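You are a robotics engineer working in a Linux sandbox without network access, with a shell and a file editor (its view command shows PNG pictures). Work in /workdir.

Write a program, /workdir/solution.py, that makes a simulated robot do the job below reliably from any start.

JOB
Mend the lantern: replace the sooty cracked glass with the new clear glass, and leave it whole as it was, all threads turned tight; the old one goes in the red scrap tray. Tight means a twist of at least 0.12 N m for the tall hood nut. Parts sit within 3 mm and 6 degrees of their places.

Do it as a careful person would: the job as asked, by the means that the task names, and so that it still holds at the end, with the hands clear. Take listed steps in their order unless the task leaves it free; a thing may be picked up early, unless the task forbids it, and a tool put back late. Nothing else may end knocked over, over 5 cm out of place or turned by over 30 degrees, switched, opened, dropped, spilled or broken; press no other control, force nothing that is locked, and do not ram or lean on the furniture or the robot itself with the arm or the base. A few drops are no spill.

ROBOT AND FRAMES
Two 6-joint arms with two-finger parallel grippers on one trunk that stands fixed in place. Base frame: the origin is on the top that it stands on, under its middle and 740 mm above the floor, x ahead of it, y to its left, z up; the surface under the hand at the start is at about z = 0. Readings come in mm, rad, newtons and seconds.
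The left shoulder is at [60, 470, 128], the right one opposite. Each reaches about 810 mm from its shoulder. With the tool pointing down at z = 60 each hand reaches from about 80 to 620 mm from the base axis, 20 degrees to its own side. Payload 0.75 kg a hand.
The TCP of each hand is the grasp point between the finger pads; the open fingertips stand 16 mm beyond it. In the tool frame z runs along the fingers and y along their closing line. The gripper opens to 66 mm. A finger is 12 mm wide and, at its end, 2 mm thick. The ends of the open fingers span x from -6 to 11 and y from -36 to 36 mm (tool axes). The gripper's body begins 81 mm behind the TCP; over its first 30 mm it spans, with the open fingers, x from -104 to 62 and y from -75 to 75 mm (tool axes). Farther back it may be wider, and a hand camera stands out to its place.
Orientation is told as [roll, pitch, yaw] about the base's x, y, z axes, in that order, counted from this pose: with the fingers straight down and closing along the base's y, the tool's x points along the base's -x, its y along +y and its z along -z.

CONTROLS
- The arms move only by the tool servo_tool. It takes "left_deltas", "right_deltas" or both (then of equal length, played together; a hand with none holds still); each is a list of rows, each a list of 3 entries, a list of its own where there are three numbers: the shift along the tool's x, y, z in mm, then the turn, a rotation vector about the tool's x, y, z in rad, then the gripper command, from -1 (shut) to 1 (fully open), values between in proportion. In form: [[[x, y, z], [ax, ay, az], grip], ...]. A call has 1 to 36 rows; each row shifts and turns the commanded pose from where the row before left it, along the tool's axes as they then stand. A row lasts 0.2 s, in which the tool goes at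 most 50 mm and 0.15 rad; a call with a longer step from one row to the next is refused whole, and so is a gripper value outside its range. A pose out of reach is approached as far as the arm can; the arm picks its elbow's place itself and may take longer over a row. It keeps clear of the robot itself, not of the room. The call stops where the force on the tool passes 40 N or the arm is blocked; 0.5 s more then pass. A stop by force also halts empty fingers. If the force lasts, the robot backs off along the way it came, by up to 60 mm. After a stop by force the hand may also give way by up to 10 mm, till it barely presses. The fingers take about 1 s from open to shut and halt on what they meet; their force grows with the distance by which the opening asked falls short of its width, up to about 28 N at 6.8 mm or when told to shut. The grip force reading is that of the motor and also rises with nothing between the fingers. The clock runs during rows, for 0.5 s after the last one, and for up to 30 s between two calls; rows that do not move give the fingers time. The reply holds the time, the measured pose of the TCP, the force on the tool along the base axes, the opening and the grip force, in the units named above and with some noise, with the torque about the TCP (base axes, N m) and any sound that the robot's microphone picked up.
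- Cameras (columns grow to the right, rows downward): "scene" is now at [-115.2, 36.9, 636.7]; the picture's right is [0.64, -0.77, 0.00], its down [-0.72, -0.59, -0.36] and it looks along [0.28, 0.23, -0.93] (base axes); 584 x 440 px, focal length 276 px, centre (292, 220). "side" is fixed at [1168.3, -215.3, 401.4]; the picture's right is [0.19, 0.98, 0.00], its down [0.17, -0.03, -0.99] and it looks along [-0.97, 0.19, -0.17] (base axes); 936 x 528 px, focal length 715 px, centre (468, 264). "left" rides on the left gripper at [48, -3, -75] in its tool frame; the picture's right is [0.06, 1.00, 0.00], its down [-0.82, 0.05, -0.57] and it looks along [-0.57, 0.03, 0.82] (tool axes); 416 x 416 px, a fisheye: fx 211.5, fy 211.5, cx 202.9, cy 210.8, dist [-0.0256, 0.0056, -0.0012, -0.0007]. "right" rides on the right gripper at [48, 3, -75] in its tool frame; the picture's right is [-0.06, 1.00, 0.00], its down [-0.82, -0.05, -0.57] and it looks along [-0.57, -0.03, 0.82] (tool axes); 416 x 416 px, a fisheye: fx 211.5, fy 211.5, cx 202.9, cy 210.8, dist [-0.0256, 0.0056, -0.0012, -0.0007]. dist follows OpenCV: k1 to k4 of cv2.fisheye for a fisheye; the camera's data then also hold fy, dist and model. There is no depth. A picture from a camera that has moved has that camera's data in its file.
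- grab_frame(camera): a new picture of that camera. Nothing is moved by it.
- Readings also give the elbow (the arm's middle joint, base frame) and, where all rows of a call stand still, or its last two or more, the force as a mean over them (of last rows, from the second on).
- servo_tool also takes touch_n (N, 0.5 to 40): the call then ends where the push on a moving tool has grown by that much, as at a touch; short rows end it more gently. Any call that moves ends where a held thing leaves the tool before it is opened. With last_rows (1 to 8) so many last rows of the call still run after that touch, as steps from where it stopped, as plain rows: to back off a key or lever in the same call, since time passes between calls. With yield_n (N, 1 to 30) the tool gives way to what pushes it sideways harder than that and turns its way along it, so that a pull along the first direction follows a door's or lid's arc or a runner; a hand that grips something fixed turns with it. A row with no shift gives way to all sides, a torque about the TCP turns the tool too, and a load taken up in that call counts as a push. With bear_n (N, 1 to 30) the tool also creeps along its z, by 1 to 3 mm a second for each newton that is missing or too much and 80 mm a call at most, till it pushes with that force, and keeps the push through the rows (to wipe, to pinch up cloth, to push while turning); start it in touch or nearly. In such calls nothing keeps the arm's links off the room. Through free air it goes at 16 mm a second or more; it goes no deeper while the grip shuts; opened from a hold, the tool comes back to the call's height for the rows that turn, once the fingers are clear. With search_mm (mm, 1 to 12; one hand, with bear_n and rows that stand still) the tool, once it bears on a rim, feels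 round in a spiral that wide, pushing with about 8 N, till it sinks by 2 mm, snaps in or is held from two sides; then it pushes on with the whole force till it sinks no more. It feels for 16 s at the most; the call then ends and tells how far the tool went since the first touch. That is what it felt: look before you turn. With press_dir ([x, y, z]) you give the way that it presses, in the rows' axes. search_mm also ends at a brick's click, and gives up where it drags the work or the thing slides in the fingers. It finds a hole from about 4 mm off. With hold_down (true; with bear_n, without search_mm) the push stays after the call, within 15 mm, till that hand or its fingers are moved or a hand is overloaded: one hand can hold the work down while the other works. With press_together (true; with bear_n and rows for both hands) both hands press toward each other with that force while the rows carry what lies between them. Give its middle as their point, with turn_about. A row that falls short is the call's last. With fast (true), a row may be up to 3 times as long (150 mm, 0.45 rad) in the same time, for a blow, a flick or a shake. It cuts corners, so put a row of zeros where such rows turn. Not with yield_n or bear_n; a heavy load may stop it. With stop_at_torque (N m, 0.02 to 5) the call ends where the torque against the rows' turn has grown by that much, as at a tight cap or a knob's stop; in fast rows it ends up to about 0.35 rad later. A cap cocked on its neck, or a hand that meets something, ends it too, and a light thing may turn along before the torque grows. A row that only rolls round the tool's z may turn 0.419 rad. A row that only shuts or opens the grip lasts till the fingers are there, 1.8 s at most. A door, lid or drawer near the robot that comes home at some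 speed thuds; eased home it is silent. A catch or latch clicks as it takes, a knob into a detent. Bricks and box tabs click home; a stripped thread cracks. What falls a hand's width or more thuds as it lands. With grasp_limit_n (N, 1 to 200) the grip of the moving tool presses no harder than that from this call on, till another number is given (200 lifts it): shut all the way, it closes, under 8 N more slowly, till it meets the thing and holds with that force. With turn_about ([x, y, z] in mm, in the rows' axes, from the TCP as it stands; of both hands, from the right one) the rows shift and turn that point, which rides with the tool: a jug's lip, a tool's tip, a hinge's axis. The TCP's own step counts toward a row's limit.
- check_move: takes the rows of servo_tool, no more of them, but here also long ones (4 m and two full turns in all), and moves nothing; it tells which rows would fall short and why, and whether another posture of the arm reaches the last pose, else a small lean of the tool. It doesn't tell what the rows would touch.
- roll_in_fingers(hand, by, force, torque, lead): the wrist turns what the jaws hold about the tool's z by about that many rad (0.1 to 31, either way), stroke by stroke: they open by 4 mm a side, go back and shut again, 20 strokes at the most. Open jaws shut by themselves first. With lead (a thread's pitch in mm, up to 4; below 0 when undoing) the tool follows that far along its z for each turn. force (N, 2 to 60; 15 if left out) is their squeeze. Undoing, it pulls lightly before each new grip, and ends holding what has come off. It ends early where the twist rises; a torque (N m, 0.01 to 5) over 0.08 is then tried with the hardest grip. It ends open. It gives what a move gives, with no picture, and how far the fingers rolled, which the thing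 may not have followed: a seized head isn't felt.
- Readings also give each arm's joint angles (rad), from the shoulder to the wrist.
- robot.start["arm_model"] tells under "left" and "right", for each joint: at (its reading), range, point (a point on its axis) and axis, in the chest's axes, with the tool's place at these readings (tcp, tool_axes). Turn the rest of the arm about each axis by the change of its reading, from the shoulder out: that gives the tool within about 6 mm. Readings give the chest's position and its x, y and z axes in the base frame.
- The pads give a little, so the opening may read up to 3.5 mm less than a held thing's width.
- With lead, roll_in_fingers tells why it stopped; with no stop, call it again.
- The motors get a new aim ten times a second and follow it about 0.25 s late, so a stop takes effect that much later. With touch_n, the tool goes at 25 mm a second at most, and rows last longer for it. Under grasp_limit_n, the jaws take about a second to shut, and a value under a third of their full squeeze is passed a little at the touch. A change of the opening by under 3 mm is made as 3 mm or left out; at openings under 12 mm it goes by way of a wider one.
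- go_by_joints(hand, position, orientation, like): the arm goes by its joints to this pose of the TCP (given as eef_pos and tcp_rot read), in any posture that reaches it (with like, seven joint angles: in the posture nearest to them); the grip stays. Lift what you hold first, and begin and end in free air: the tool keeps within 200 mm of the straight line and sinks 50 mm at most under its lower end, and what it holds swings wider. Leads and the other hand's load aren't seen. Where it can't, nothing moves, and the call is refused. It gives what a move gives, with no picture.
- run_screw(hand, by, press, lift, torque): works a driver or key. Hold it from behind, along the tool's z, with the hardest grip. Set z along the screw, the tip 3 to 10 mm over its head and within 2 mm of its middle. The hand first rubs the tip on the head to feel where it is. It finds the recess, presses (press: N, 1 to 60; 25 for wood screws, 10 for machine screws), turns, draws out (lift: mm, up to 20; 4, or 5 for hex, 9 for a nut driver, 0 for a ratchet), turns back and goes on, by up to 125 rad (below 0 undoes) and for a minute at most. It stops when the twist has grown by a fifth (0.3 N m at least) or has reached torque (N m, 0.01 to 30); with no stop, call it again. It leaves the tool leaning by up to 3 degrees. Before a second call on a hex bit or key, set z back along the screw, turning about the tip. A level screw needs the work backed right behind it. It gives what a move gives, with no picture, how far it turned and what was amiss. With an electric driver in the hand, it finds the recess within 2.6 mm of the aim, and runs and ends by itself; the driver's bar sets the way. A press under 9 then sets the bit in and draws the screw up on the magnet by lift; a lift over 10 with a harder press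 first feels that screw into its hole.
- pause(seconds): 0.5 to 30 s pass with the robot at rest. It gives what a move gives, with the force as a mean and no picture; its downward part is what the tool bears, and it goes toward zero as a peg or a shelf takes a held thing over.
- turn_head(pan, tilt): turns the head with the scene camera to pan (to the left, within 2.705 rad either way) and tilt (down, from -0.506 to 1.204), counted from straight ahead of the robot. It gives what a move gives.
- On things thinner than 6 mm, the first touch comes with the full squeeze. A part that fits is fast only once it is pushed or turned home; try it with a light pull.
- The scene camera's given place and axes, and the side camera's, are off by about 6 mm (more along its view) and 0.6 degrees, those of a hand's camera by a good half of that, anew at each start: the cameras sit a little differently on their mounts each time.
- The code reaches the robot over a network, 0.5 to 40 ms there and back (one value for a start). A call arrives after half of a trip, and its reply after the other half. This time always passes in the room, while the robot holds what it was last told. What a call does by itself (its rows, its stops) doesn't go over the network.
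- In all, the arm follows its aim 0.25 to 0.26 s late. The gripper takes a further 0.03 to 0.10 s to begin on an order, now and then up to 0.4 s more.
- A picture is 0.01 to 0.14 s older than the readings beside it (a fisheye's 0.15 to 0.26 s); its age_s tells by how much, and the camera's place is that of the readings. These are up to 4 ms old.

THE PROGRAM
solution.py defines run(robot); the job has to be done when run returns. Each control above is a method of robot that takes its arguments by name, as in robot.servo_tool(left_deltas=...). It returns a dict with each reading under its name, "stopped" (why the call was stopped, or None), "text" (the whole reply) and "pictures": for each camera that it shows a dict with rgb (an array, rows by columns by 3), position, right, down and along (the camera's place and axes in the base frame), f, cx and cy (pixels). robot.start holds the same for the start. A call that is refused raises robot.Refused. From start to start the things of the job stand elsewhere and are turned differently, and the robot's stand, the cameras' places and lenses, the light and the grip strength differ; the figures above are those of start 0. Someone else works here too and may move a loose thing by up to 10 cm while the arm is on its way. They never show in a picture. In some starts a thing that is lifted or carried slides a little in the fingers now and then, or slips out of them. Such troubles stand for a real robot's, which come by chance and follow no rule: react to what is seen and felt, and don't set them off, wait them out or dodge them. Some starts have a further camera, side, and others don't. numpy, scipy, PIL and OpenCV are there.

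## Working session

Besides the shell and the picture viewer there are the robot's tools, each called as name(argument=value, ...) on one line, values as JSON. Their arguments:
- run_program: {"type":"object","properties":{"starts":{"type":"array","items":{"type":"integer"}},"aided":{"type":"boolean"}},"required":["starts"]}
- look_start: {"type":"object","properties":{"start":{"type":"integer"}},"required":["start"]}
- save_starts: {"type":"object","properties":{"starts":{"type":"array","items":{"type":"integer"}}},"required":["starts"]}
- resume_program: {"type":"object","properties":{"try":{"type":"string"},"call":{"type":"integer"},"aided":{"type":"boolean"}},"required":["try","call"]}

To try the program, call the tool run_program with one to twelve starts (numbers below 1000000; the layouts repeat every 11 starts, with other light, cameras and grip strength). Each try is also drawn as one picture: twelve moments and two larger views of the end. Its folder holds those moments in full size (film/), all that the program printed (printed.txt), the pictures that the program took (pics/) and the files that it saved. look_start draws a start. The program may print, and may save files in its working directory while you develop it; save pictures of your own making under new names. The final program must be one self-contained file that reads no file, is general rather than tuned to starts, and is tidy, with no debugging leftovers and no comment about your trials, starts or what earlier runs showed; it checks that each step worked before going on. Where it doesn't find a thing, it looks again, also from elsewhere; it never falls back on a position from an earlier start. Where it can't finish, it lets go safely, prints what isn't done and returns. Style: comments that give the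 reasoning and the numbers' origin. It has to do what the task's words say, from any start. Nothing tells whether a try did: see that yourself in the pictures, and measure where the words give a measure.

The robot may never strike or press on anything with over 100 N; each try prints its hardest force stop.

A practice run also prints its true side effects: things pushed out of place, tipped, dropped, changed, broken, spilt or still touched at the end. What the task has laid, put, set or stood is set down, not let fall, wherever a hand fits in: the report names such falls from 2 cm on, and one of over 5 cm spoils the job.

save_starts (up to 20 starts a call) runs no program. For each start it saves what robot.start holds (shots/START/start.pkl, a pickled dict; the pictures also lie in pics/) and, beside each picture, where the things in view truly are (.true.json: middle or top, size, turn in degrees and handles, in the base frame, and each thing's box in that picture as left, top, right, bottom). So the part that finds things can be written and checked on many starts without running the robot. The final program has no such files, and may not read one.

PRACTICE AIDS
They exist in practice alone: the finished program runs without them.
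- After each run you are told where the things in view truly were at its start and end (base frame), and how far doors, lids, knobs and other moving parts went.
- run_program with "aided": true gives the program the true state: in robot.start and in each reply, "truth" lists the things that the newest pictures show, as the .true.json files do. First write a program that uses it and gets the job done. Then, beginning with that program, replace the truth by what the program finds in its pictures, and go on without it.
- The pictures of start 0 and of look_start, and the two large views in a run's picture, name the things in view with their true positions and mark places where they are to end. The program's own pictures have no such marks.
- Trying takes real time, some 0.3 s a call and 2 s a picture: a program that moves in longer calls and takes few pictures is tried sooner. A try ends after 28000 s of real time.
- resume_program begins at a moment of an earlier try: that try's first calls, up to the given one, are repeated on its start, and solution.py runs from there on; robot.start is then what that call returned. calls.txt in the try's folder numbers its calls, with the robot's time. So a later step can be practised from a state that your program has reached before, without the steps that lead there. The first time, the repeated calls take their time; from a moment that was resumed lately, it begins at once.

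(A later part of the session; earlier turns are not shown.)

```bash
cd /workdir; python3 dev/sum.py 027 2>&1 | cut -c1-260; grep -h TIGHT runs/027_*/log.txt | cut -c1-120; sed -n '/STEP 6/,$p' runs/027_start68/log.txt | cut -c1-230 | head -70
```

```text
start67 9:miss 10:FAIL | drift  | pics 6 15 15 5 5 23 7 6 20
start68 6:STOP 6:SLIP 6:FAIL | drift  | pics 6 14 15 5 5
start69 tw0.033/0.223/0.229 r-0.40 tw0.146/0.169/0.192 r-0.14 | drift  | pics 6 16 14 5 5 18 7 6 6 8 10 7 10
start70 tw0.134/0.185/0.193 r0.68 tw0.167/0.180/0.174 r-0.21 | drift  | pics 6 14 15 5 5 11 18 6 6 8 7 11 7
start71 tw0.147/0.181/0.190 r1.09 tw0.171/0.165/0.220 r-0.50 | drift  | pics 6 15 15 5 5 7 14 9 6 8 7 7 7
start72 9:miss 9:miss tw0.143/0.176/0.201 r0.00 tw0.166/0.176/0.192 r-0.53 | drift  | pics 6 15 22 5 5 13 8 6 10 8 7 7 13
start73 tw0.134/0.159/0.219 r0.13 tw0.160/0.177/0.184 r1.48 | drift  | pics 6 16 14 5 5 7 8 6 6 22 7 7 7
start74 tw0.161/0.169/0.220 r0.12 tw0.104/0.173/0.237 r-0.53 | drift  | pics 6 16 15 5 5 13 8 6 6 8 7 7 10
start75 tw0.143/0.158/0.194 r-0.31 tw0.171/0.176/0.209 r0.42 | drift  | pics 6 16 14 5 5 7 7 6 6 18 7 7 7
start76 tw0.157/0.186/0.193 r-0.12 tw0.151/0.153/0.025 r0.05 | drift  | pics 6 14 14 5 5 7 17 7 6 8 10 7 10
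start77 tw0.139/0.166/0.193 r0.01 tw0.181/0.147/0.204 r0.16 | drift  | pics 6 14 14 5 5 7 10 6 6 8 7 7 7
[784 979s p101] TIGHT first nut -0.40 [168.2 225.9]  
[1002 1220s p118] TIGHT second nut -0.14 [165.2 180.7]  
[769 1025s p101] TIGHT first nut 0.68 [188.9]  
[976 1250s p119] TIGHT second nut -0.21 [177.1]  
[727 934s p97] TIGHT first nut 1.09 [185.4]  
[921 1154s p111] TIGHT second nut -0.50 [192.4]  
[773 1014s p105] TIGHT first nut 0.00 [188.7]  
[1031 1291s p125] TIGHT second nut -0.53 [184.1]  
[810 1003s p102] TIGHT first nut 0.13 [188.9]  
[941 1170s p116] TIGHT second nut 1.48 [180.1]  
[726 918s p95] TIGHT first nut 0.12 [194.8]  
[983 1185s p112] TIGHT second nut -0.53 [174.  205.3]  
[789 953s p97] TIGHT first nut -0.31 [175.7]  
[953 1142s p111] TIGHT second nut 0.42 [192.2]  
[761 1046s p99] TIGHT first nut -0.12 [151.3 189.5]  
[989 1314s p116] TIGHT second nut 0.05 [170.1 172.6]  
[706 896s p88] TIGHT first nut 0.01 [179.4]  
[919 1121s p102] TIGHT second nut 0.16 [175.3]  
[318 422s p45] STEP 6 put the old glass in the tray real 913 cpu 25
[318 422s p45] bring old glass left [150.  10.]
[321 433s p46] near lantern 0.75 0.77 412 [-0.8 -0.1 -0.1  0.3 -0.3  0. ] [ 21.7 164.  148.8]
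[321 433s p46]   own old glass 0.85 167 [-0.1 -0.1 -0.7 -0.1  0.1  0. ]
[321 433s p46] grip old glass 0.85 0.00 0.00
[325 438s p47] near lantern 0.78 0.51 351 [ 0.2  0.3 -0.1 -0.1  0.1 -0.1] [ 22.  164.1 148.7]
[325 438s p47]   own old glass 0.87 167 [ 0.   0.  -0.1  0.   0.2  0. ]
[326 439s p47]   from [  0.2   0.1 -22.2] [-1.7 -7.2  3.3]
[327 441s p47]   from [ -0.9   0.4 -28.5] [-1.1 -0.7  4. ]
[331 445s p47] shut p [ 22.3 164.6 126.9] tilt [0.4 0.1] roll 0.75 F [-0.6 -5.2 -0.4] tw -0.030 w 57.60 14.60
[334 452s p48]   held old glass 0.84 118 [-0.   0.6  0.2  0.1  0.1  0. ] 57.60
[337 458s p49]   held old glass 0.91 117 [ 0.1 -0.  -0.1  0.2  0.  -0. ] 57.60
[349 467s p49]   steered [-0.3  1.5 -3.6] [ 0.3  0.1 -0.3]
[354 471s p49]   trace 0.3 -0.8 -16.2 -1 | 0.0 0.7 -14.9 2 | -1.5 0.1 -13.0 -1 | 0.2 -0.2 -12.6 2 | 0.2 1.1 -10.8 1 | 0.3 -0.9 -7.7 1 | 0.2 0.1 -5.9 -2 | -0.3 1.5 -3.6 -0 | -1.9 1.6 -2.0 0 | -1.5 2.5 -1.7 2 | -1.4 2.4 -0.4 5 | -1.
[354 471s p49] lowered 0.1 p [150.9   8.   61.3] tilt [ 0.9 -0.7] roll 0.10 F [-1.6  5.5  0.9] tw -0.006 w 57.60 14.90
[358 476s p50] near old glass 0.83 0.00 167 [-0.7  0.3  0.3 -0.3  1.4  0. ] [151.    8.4  70.4]
[358 476s p50] left old glass [151.    8.4  70.4] False  
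[358 476s p50] bring old glass right tray
[363 490s p50]   fingers 0.99 0.96100086 [ 0.4 -2.2  1.6]
[363 490s p51] sight tray 0.98 0.98 160 [-7.6 -1.2 -2.4  1.1  0.7 -0.5]
[363 490s p51]   cal 0.56 [ 0.6 -0.2 -0.1  0.  -0.8 -0. ] [ 0.3 -2.3  1.6] [ 234.9 -198.9   25. ]
[366 496s p51]   fingers 0.97 0.88303745 [ 0.5 -2.3  1.5]
[366 496s p52] sight tray 0.96 0.96 160 [-3.5 -1.2  1.1  1.  -1.8  0.4]
[366 496s p52]   cal 1.33 [ 0.3 -0.8  0.2 -0.2 -0.7 -5.2] [ 0.3 -2.3  1.6] [ 233.4 -201.3   25. ]
[369 503s p52]   fingers 1.00 0.9944588 [ 0.3 -2.2  1.6]
[369 503s p53] sight tray 1.00 1.00 160 [-2.  -1.8  0.6  0.3 -0.9 -0.1]
[369 503s p53]   cal 3.01 [ 0.9 -0.6  0.5 -0.9 -0.6 -3.1] [ 0.3 -2.3  1.6] [ 236.1 -202.6   25. ]
[372 508s p53]   fingers 1.00 0.99415743 [ 0.3 -2.2  1.6]
[372 508s p54] sight tray 0.99 0.99 160 [ 0.8  0.6  0.3 -0.5 -0.1  0.1]
[372 508s p54]   cal 2.97 [ 0.9 -0.5  0.4 -0.9 -0.6 -3.3] [ 0.2 -2.3  1.5] [ 236.  -202.4   25. ]
[375 516s p54]   fingers 1.00 1.0 [ 0.3 -2.2  1.6]
[375 516s p55] sight tray 1.00 1.00 160 [-0.3 -0.4 -0.1  0.5 -0.  -0.2]
[375 516s p55]   cal 2.95 [ 0.9 -0.6  0.5 -1.  -0.7 -3.2] [ 0.1 -2.3  1.6] [ 236.4 -202.4   25. ]
[378 522s p55]   fingers 0.99 0.9721363 [ 0.3 -2.2  1.5]
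[378 522s p56] sight tray 0.99 0.99 155 [ 0.8  0.5  0.3 -0.7  0.3 -0.2]
[378 522s p56]   cal 2.89 [ 0.9 -0.6  0.5 -1.  -0.7 -2.8] [-0.  -2.3  1.5] [ 236.1 -202.5   25. ]
[381 526s p57] near tray 1.00 1.00 140 [ 0.3 -0.5  0.3  0.1 -0.2 -0. ] [ 236.3 -202.    25.3]
[384 532s p58] near old glass 0.87 0.00 167 [ 3.4  0.8  3.9  0.1 -0.1  0. ] [152.8   5.3  74.2]
[384 532s p58] grip old glass 0.07 0.00 0.00
[388 535s p59] near old glass 0.85 0.00 167 [ 0.1  0.4  0.2 -0.1  0.3  0. ] [152.4   5.5  74.4]
[389 536s p59]   from [ -0.4   0.  -17.8] [-0.7 -4.2  0.4]
[390 537s p59]   from [ -0.9  -0.2 -15.7] [-0.2  1.9  3.3]
[395 542s p59] shut p [151.6   5.5  65.2] tilt [0.  0.3] roll 0.05 F [0.6 1.  5. ] tw -0.011 w 57.60 15.20
[398 545s p60]   held old glass 0.89 116 [ 0.5  0.8  0.1  0.1 -0.   0. ] 57.60
[399 547s p60] STOP servo_tool {} stopped in row 5 (right hand): the held thing left the tool; the commanded pose is now the measured one
[399 547s p60] SLIP old glass [151.6  -3.2 185. ]
[404 553s p61] near old glass 0.37 0.00 167 [11.1  0.5 -0.2  1.6  0.1  0. ] [153.3   7.7  69.8]
[404 553s p61] far old glass 0.51 0.00 69 0.41 [ 207.5 -125.2   74.1] [ 0.2 -0.4  0.9] 
[407 566s p62] near old glass 0.38 0.00 60 [ -2.1  -1.8   0.4   1.1 -11.6  -0.1] [153.   -5.7  70.4]
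[407 566s p62] far old glass 0.46 0.00 167 1.00 [205.1 -55.4  75.3] [-0.2  0.1  1. ] 
[410 578s p63] near old glass 0.21 0.00 167 [-0.3  6.9  0.4  0.9  0.3  0. ] [144.7  -2.1  70.4]
[410 578s p63] far old glass 0.52 0.00 87 0.52 [ 53.  162.8  76.9] [ 0.2 -0.2  1. ] 
[413 595s p64] near old glass 0.43 0.00 167 [ 8.7  3.1 -1.2  5.3 -1.8  0. ] [150.4   5.9  68.8]
[413 595s p64] far old glass 0.67 0.00 100 0.60 [132.2 170.8  78. ] [ 0.3 -0.1  0.9] 
[413 595s p64] found old glass [132.2 170.8  78. ] 
[413 595s p64] bring old glass right tray
[416 612s p65] near tray 1.00 1.00 142 [-0.1  0.1 -0.2 -0.2 -0.  -0. ] [ 236.3 -202.2   25.1]
[419 618s p66] near old glass 0.34 0.00 167 [17.3 -1.5 -0.3  1.8  8.6  0.1] [148.7 169.9  72.6]
[419 618s p66] far old glass 0.44 0.00 167 1.00 [174.9 180.8  86.9] [0.1 0.2 1. ] 
[422 630s p67] near old glass 0.31 0.00 167 [14.7  2.5  5.2  0.1 16.1  0.1] [147.8 172.9  79.1]
[422 630s p67] far old glass 0.60 0.00 96 0.57 [299.   83.7  73.4] [-0.  -0.1  1. ] 
[425 644s p68] near old glass 0.42 0.00 65 [-6.1  1.5 -1.   3.5  5.7  0.1] [126.1 172.2  78.9]
[425 644s p68] far old glass 0.53 0.00 108 0.65 [81.6 93.4 73.6] [-0.2  0.4  0.9] 
[428 656s p69] near old glass 0.26 0.00 167 [-17.9  -4.   -3.1  -3.   -1.9   0. ] [114.2 166.7  79.5]
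[428 656s p69] far old glass 0.71 0.00 94 0.56 [ 25.9 160.8  74.5] [ 0.2 -0.3  0.9] 
[428 656s p69] grip old glass inf -3.14 0.00
[428 656s p69] Traceback (most recent call last):
  File "solution.py", line 2255, in drive
    j.do(step)
    ~~~~^^^^^^
```

```bash
cd /workdir; sed -n '/STEP 7/,$p' runs/027_start67/log.txt | grep -v "  held \|trace" | cut -c1-170 | head -120
```

```text
[429 631s p69] STEP 7 put on the new glass real 1332 cpu 68
[429 631s p69] bring new glass left lantern
[434 646s p70] near new glass 0.28 0.00 273 [-2.  14.   0.3  0.4  1.   0. ] [128.  309.   78.3]
[434 646s p70] far new glass 0.88 0.00 263 1.00 [ 67.8 294.8  78.2] [-0. -0.  1.] 
[434 646s p70] grip new glass 0.80 0.00 0.00
[438 662s p71] near new glass 0.82 0.00 287 [ 0.1 -0.1  0.6 -0.3  0.2 -0. ] [ 67.6 294.7  78.8]
[441 664s p71]   from [ -0.   -0.9 -19.9] [ 0.3  4.  -2.9]
[442 666s p71]   from [  0.1   4.8 -15. ] [ 0.1 -3.3  3. ]
[449 672s p71] shut p [ 68.  294.5  70. ] tilt [-0.3  1.3] roll 0.01 F [-0.1  2.2 -0.7] tw -0.032 w 56.50 14.00
[455 683s p73] near lantern 0.70 0.55 115 [ 0.4  0.7 -6.6  0.7  0.2  2.6] [166.1   6.  150.8]
[465 696s p74]   steered [-0.   0.1 -8.9] [ 0.1  0.1 -0.1]
[478 705s p74] lowered -1.8 p [167.3   3.9 126.8] tilt [-1.1  1. ] roll 0.82 F [-1.1  6.1 -1. ] tw 0.049 w 56.50 14.20
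[480 706s p75]   down True [ 1.9 -1.  -1.8  0.3  0.5 -0. ]
[484 712s p76] near lantern 0.77 0.76 244 [ 0.3 -0.3 -1.3  0.1  0.  -1. ] [166.2   5.6 149.5]
[484 712s p76]   seat new glass 0.76 0.42 [ 1.3 -0.5 -0.8 -0.3  0.   0. ] [-5.6  2.3  3.3 -3.5 -4.9 -0. ]
[484 712s p76] left new glass [167.    4.5 135.7] True  
[484 712s p76] STEP 8 put on the collar real 1489 cpu 86
[484 712s p76] bring collar left lantern
[487 719s p77] near collar 0.91 0.97 288 [-0.  -0.2 -0.2 -0.1 -0.   0. ] [381.2 348.9  20.1]
[487 719s p77] grip collar 0.94 0.00 0.00
[491 722s p78] near collar 0.88 0.92 270 [ 0.   0.4  0.2 -0.1  0.  -0.1] [381.3 349.2  20.3]
[493 724s p78]   from [  0.7   0.4 -18.8] [ 2.6 -1.1 -4.3]
[494 726s p78]   from [-3.5  0.3 -4.9] [ 0.5 -1.1  3.2]
[499 730s p78] shut p [381.1 349.5  21.7] tilt [0.2 0.2] roll 0.13 F [-2.1  0.9  0.9] tw 0.025 w 37.10 18.00
[505 740s p80] near lantern 0.71 0.52 133 [-0.3  0.4  0.  -0.1 -0.1 -0.6] [166.1   6.1 149.5]
[513 747s p80]   steered [  0.2   0.3 -16.5] [ 0.1  0.5 -0.1]
[531 760s p80] lowered -0.2 p [166.8   4.4 156.7] tilt [0.3 0.2] roll 0.82 F [-2.3  8.8 -0.6] tw 0.006 w 37.10 17.70
[533 761s p81]   down True [ 1.8 -1.  -0.   0.4  0.   0.2]
[537 765s p82]   seat collar 0.82 0.68 [ 1.7 -1.1 -0.5  0.2  0.1  0.2]
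[537 765s p82] left collar [167.    4.2 155. ] True  
[537 765s p82] STEP 9 put on the hood real 1599 cpu 90
[537 765s p82] bring hood left lantern
[540 771s p83] near hood 0.97 0.83 181 [-0.4  0.  -0.2 -0.1  0.3 -0. ] [349.1 110.6  29.7]
[540 771s p83] grip hood 0.93 0.00 0.00
[544 775s p84] near hood 0.04 0.03 163 [-12.   -3.3  -0.7  -0.2  -0.4   2.9] [338.2 116.7  29. ]
[544 775s p84] far hood 0.97 1.00 127 0.70 [308.5  30.5  29.4] [-0. -0.  1.] 
[544 775s p84] bring hood right lantern
[548 789s p85] near hood 0.94 0.70 176 [-1.3 -0.2  9.6 -0.   0.1 -1.9] [307.4  31.3  39. ]
[548 789s p85] grip hood 3.47 1.57 0.00
[552 792s p86] near hood 0.35 0.00 118 [ 0.8 11.5 -8.5 -0.6  0.1  0. ] [316.1  38.8  30.6]
[552 792s p86] far hood 0.39 0.38 137 0.76 [314.   36.9  32.9] [0. 0. 1.] 
[552 792s p86] bring hood right lantern
[555 797s p87] near hood 0.93 0.60 178 [-0.1 -0.2  0.1  0.1  0.1  0. ] [307.2  31.2  39.2]
[555 797s p87] grip hood 3.47 1.57 0.00
[559 801s p88] near hood 0.35 0.55 148 [ 5.2  7.1 -8.2 -0.   0.3 -2.6] [315.9  32.5  31. ]
[559 801s p88] far hood 0.50 0.59 147 0.81 [312.9  33.2  37. ] [0. 0. 1.] 
[559 801s p88] bring hood right lantern
[562 805s p89] near hood 0.92 0.53 177 [ 0.1 -0.1 -0.2  0.1 -0.1  0.6] [307.2  31.1  39. ]
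[562 805s p89] grip hood 3.46 1.57 0.00
[566 809s p90] near hood 0.34 0.80 146 [ 5.3  7.5 -8.5  0.2  0.3 -3.6] [316.2  32.7  30.6]
[566 809s p90] far hood 0.52 0.80 146 0.81 [312.3  32.9  37.7] [0. 0. 1.] 
[566 809s p90] bring hood right lantern
[569 813s p91] near hood 0.97 0.87 178 [ 0.3  0.3  0.1  0.   0.1 -0.8] [307.6  31.1  39.1]
[569 813s p91] grip hood 3.47 1.57 0.00
[573 817s p92] near hood 0.38 0.00 122 [ 0.1  9.4 -7.4 -0.7 -0.2 -0.1] [314.4  37.7  31.8]
[573 817s p92] far hood 0.52 0.58 130 0.72 [310.5  32.   38.5] [ 0. -0.  1.] 
[573 817s p92] bring hood right lantern
[576 821s p93] near hood 0.90 0.47 178 [-0.3 -0.3  0.1  0.1  0.   0.3] [307.2  31.1  39.2]
[576 821s p93] grip hood 3.47 1.57 0.00
[580 825s p94] near hood 0.34 0.00 119 [ 0.5 10.9 -7.7 -1.  -0.2 -0.1] [315.3  38.6  31.6]
[580 825s p94] far hood 0.34 0.47 137 0.76 [311.2  29.9  31.5] [-0. -0.  1.] 
[580 825s p94] bring hood right lantern
[583 829s p95] near hood 0.92 0.57 181 [-0.   0.1 -0.3 -0.4 -0.2  0. ] [307.2  31.2  38.9]
[583 829s p95] grip hood 3.47 1.57 0.00
[587 833s p96] near hood 0.34 0.33 132 [ 0.8 10.2 -8.  -0.4  0.  -0.6] [315.   37.8  30.8]
[587 833s p96] far hood 0.89 0.70 153 0.85 [308.4  31.4  39.5] [ 0. -0.  1.] 
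[589 836s p96]   from [ -0.1   0.5 -20.4] [ 9.2 16.8 -0.7]
[590 837s p96]   from [ -0.8   0.4 -17.4] [-3.4 -7.1  1.1]
[597 844s p96] shut p [308.4  32.7  33.3] tilt [-0.1  0.7] roll 0.23 F [ 3.8  7.8 -2.1] tw 0.027 w 49.70 18.90
[603 852s p98] near lantern 0.51 0.45 237 [-6.   1.9  2.8  0.   0.5 -2.3] [162.8   9.  152.3]
[603 852s p98] far lantern 0.79 0.72 224 0.53 [166.1   5.9 157.5] [ 0. -0.  1.] 
[617 867s p98]   steered [  0.2  -0.  -11.5] [-0.2  0.5 -0.1]
[622 871s p98] lowered 5.6 p [165.6   5.3 175.2] tilt [0.1 0.8] roll 0.25 F [ 1.2  5.3 -1. ] tw 0.011 w 50.00 19.20
[624 872s p99]   down False [-2.2  0.4  7.1 -0.8 -4.2 -0.9]
[628 882s p100] near lantern 0.63 0.50 221 [-1.4  1.  -0.9 -0.7 -0.2 -0.6] [165.5   7.5 156.7]
[641 892s p100]   steered [ -0.2   0.2 -13.5] [0.1 0.6 0. ]
[652 900s p100] lowered 2.4 p [167.5   7.6 169.8] tilt [-3.5  0.9] roll 0.23 F [-2.1 -9.3 -0.1] tw -0.014 w 49.70 19.40
[654 901s p101]   down True [ 1.   2.2  2.6 -2.6  0.6  0.5]
[658 905s p102]   seat hood 0.92 0.40 [ 0.4 -0.   0.8  0.  -0.8 28.3]
[658 905s p102] left hood [166.1   7.3 176.4] True  
[658 905s p102] STEP 10 put on the first nut real 1860 cpu 109
[662 919s p103] near first nut 0.85 0.83 74 [ 0.4 -0.   0.   0.4 -0.1 -0. ] [319.5 508.9  31.2]
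[662 919s p103] grip first nut 0.13 0.00 0.00
[666 923s p104] near first nut 0.93 0.75 80 [ 0.3  0.   0.7  0.2  0.3 -0. ] [319.8 508.9  31.9]
[670 926s p104]   from [  0.9   0.  -21.8] [-5.3 -1.7 -1.6]
[671 928s p104]   from [-3.7 -1.4 -4.1] [0.6 1.2 3.6]
[673 930s p104] shut p [319.5 508.5  33.6] tilt [ 0.2 -0.1] roll 0.01 F [0.3 0.4 1.9] tw -0.011 w 20.20 8.20
[679 941s p106] near lantern 0.67 0.00 177 [ 1.3  1.1 -7.1 -0.3  0.4  0. ] [167.5   8.2 149.6]
[692 952s p106]   steered [ 0.3 -0.4 -7.6] [0.5 0.3 0.3]
[703 960s p106] lowered -4.5 p [219.2   2.7 174.7] tilt [-0.4  0.3] roll 2.70 F [-1.8  7.2 -2.1] tw 0.001 w 20.20 8.30
[705 960s p107]   hood 0.83 0.32
[707 964s p108] held rise 0.25 0.73 148 149.66 0.88 
[710 969s p109] held rise -0.34 0.85 144 149.41 1.01 
[714 973s p110] held rise 6.58 0.82 147 149.26 0.89 
[719 986s p111] near lantern 0.65 0.02 164 [-0.2 -0.1 -0.3  0.1 -0.1  2.4] [167.2   8.1 149.3]
[737 1000s p111]   steered [ 0.3 -0.1 -4.2] [-0.1 -0.4 -0.4]
[747 1007s p111] lowered -4.2 p [219.5   4.8 174.8] tilt [-0.8  0.2] roll 2.76 F [-1.6  4.2 -0.5] tw -0.017 w 20.20 8.30
[749 1008s p112]   hood 0.81 0.32
[751 1012s p113] held rise 0.14 0.68 151 149.57 0.79 
[754 1017s p114] held rise -0.91 0.75 150 150.24 0.49 
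[758 1020s p115] held rise 5.79 0.79 152 149.99 0.45 
[763 1034s p116] near lantern 0.65 0.00 165 [ 0.3 -0.1  0.2  0.   0.1 -2.9] [167.5   8.  149.5]
[773 1042s p116]   steered [ 0.2 -1.3 -5.8] [-0.   0.1  0.1]
[785 1050s p116] lowered -4.5 p [219.    1.2 174.7] tilt [-0.3  1. ] roll 2.66 F [-3.6  8.1 -2.3] tw 0.010 w 20.20 8.30
[787 1052s p117]   hood 0.83 0.16
[789 1055s p118] held rise 0.00 0.74 149 149.77 0.67 
[792 1060s p119] held rise -0.98 0.78 149 150.11 0.54 
[795 1063s p120] held rise 5.66 0.82 147 149.30 0.91 
[800 1076s p121] near lantern 0.65 0.02 163 [-0.3 -0.   0.1  0.1 -0.1 -1.1] [167.2   8.  149.5]
[811 1085s p121]   steered [ 0.  -0.3 -3.1] [ 0.2  0.2 -0.1]
[820 1092s p121] lowered -2.1 p [220.2   2.2 177.1] tilt [-0.5  0.6] roll 2.69 F [ 1.5 -2.9 -0.1] tw 0.007 w 20.20 8.60
[822 1093s p122]   hood 0.84 0.32
[824 1096s p123] held rise 3.06 0.72 150 149.65 0.78 
[827 1101s p124] held rise 3.11 0.84 146 149.49 0.88 
[833 1107s p125] held rise 9.18 0.80 147 149.50 0.87 
[847 1127s p126]   steered [ 0.1  0.5 -3.8] [ 0.1  0.1 -0.2]
[851 1130s p126] lowered 0.1 p [ 40.2 149.3  32. ] tilt [-0.4 -0.2] roll -0.72 F [-0.5  3.3  5.7] tw 0.036 w 20.20 8.40
[855 1133s p127] near first nut 0.85 0.67 82 [-0.2 -0.1  0.6 -0.3  0.1  0. ] [ 39.9 149.2  30.7]
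[855 1133s p127] left first nut [ 39.9 149.2  30.7] True  
[858 1137s p128] near first nut 0.84 0.83 79 [ 0.1  0.1 -0.  -0.1 -0.3  0. ] [ 39.9 149.1  30.7]
```

```bash
cd /workdir; grep -H "SLIP" runs/*/log.txt | cut -c1-120; cd dev; python3 v2.py 027_68:60 027_68:61 027_68:62 027_68:63 027_68:64 027_68:66; cat v2.py
```

```text
runs/017_start33/log.txt:[125 174s p19] SLIP first nut [320.9 130.1  44.9]
runs/017_start33/log.txt:[809 972s p98] SLIP second nut [150.  118.4 215.7]
runs/017_start39/log.txt:[266 345s p39] SLIP second nut [ 53.1 -85.1 226. ]
runs/017_start42/log.txt:[133 192s p20] SLIP first nut [ 29.1 175.8 104.1]
runs/017_start42/log.txt:[220 314s p33] SLIP second nut [203.4 123.8 192.9]
runs/020_start53/log.txt:[1755 1924s p164] SLIP hood [ 24.1 213.1 157.5]
runs/021_start53/log.txt:[971 1133s p109] SLIP second nut [147.8 133.3 185.5]
runs/021_start54/log.txt:[116 171s p18] SLIP first nut [  71.2 -203.6   66.3]
runs/021_start54/log.txt:[185 318s p26] SLIP first nut [ 320.9 -430.8   35.5]
runs/023_start60/log.txt:[748 1003s p111] SLIP first nut [256.4   7.7 166.9]
runs/023_start61/log.txt:[593 802s p86] SLIP first nut [ 317.9 -440.2  167. ]
runs/023_start62/log.txt:[315 420s p43] SLIP collar [413.   78.8  36.1]
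runs/023_start62/log.txt:[788 987s p90] SLIP second nut [117.5 119.1 207.4]
runs/023_start63/log.txt:[675 943s p113] SLIP first nut [110.3  68.1 188. ]
runs/026_start60/log.txt:[603 0s p0] SLIP first nut [256.9   8.7 163.4]
runs/027_start68/log.txt:[399 547s p60] SLIP old glass [151.6  -3.2 185. ]
# raw crops: run:pic ...
from lib import *
import sys
ims=[]
for a in sys.argv[1:]:
    run,n=a.split(':');p=load(run,int(n))
    ims.append(draw(p,[],k=2.5,crop=[50,30,370,350],gam=0.9))
while len(ims)%2: ims.append(0*ims[0])
Image.fromarray(np.vstack([np.hstack(ims[i:i+2]) for i in range(0,len(ims),2)])).save('m.png')
```

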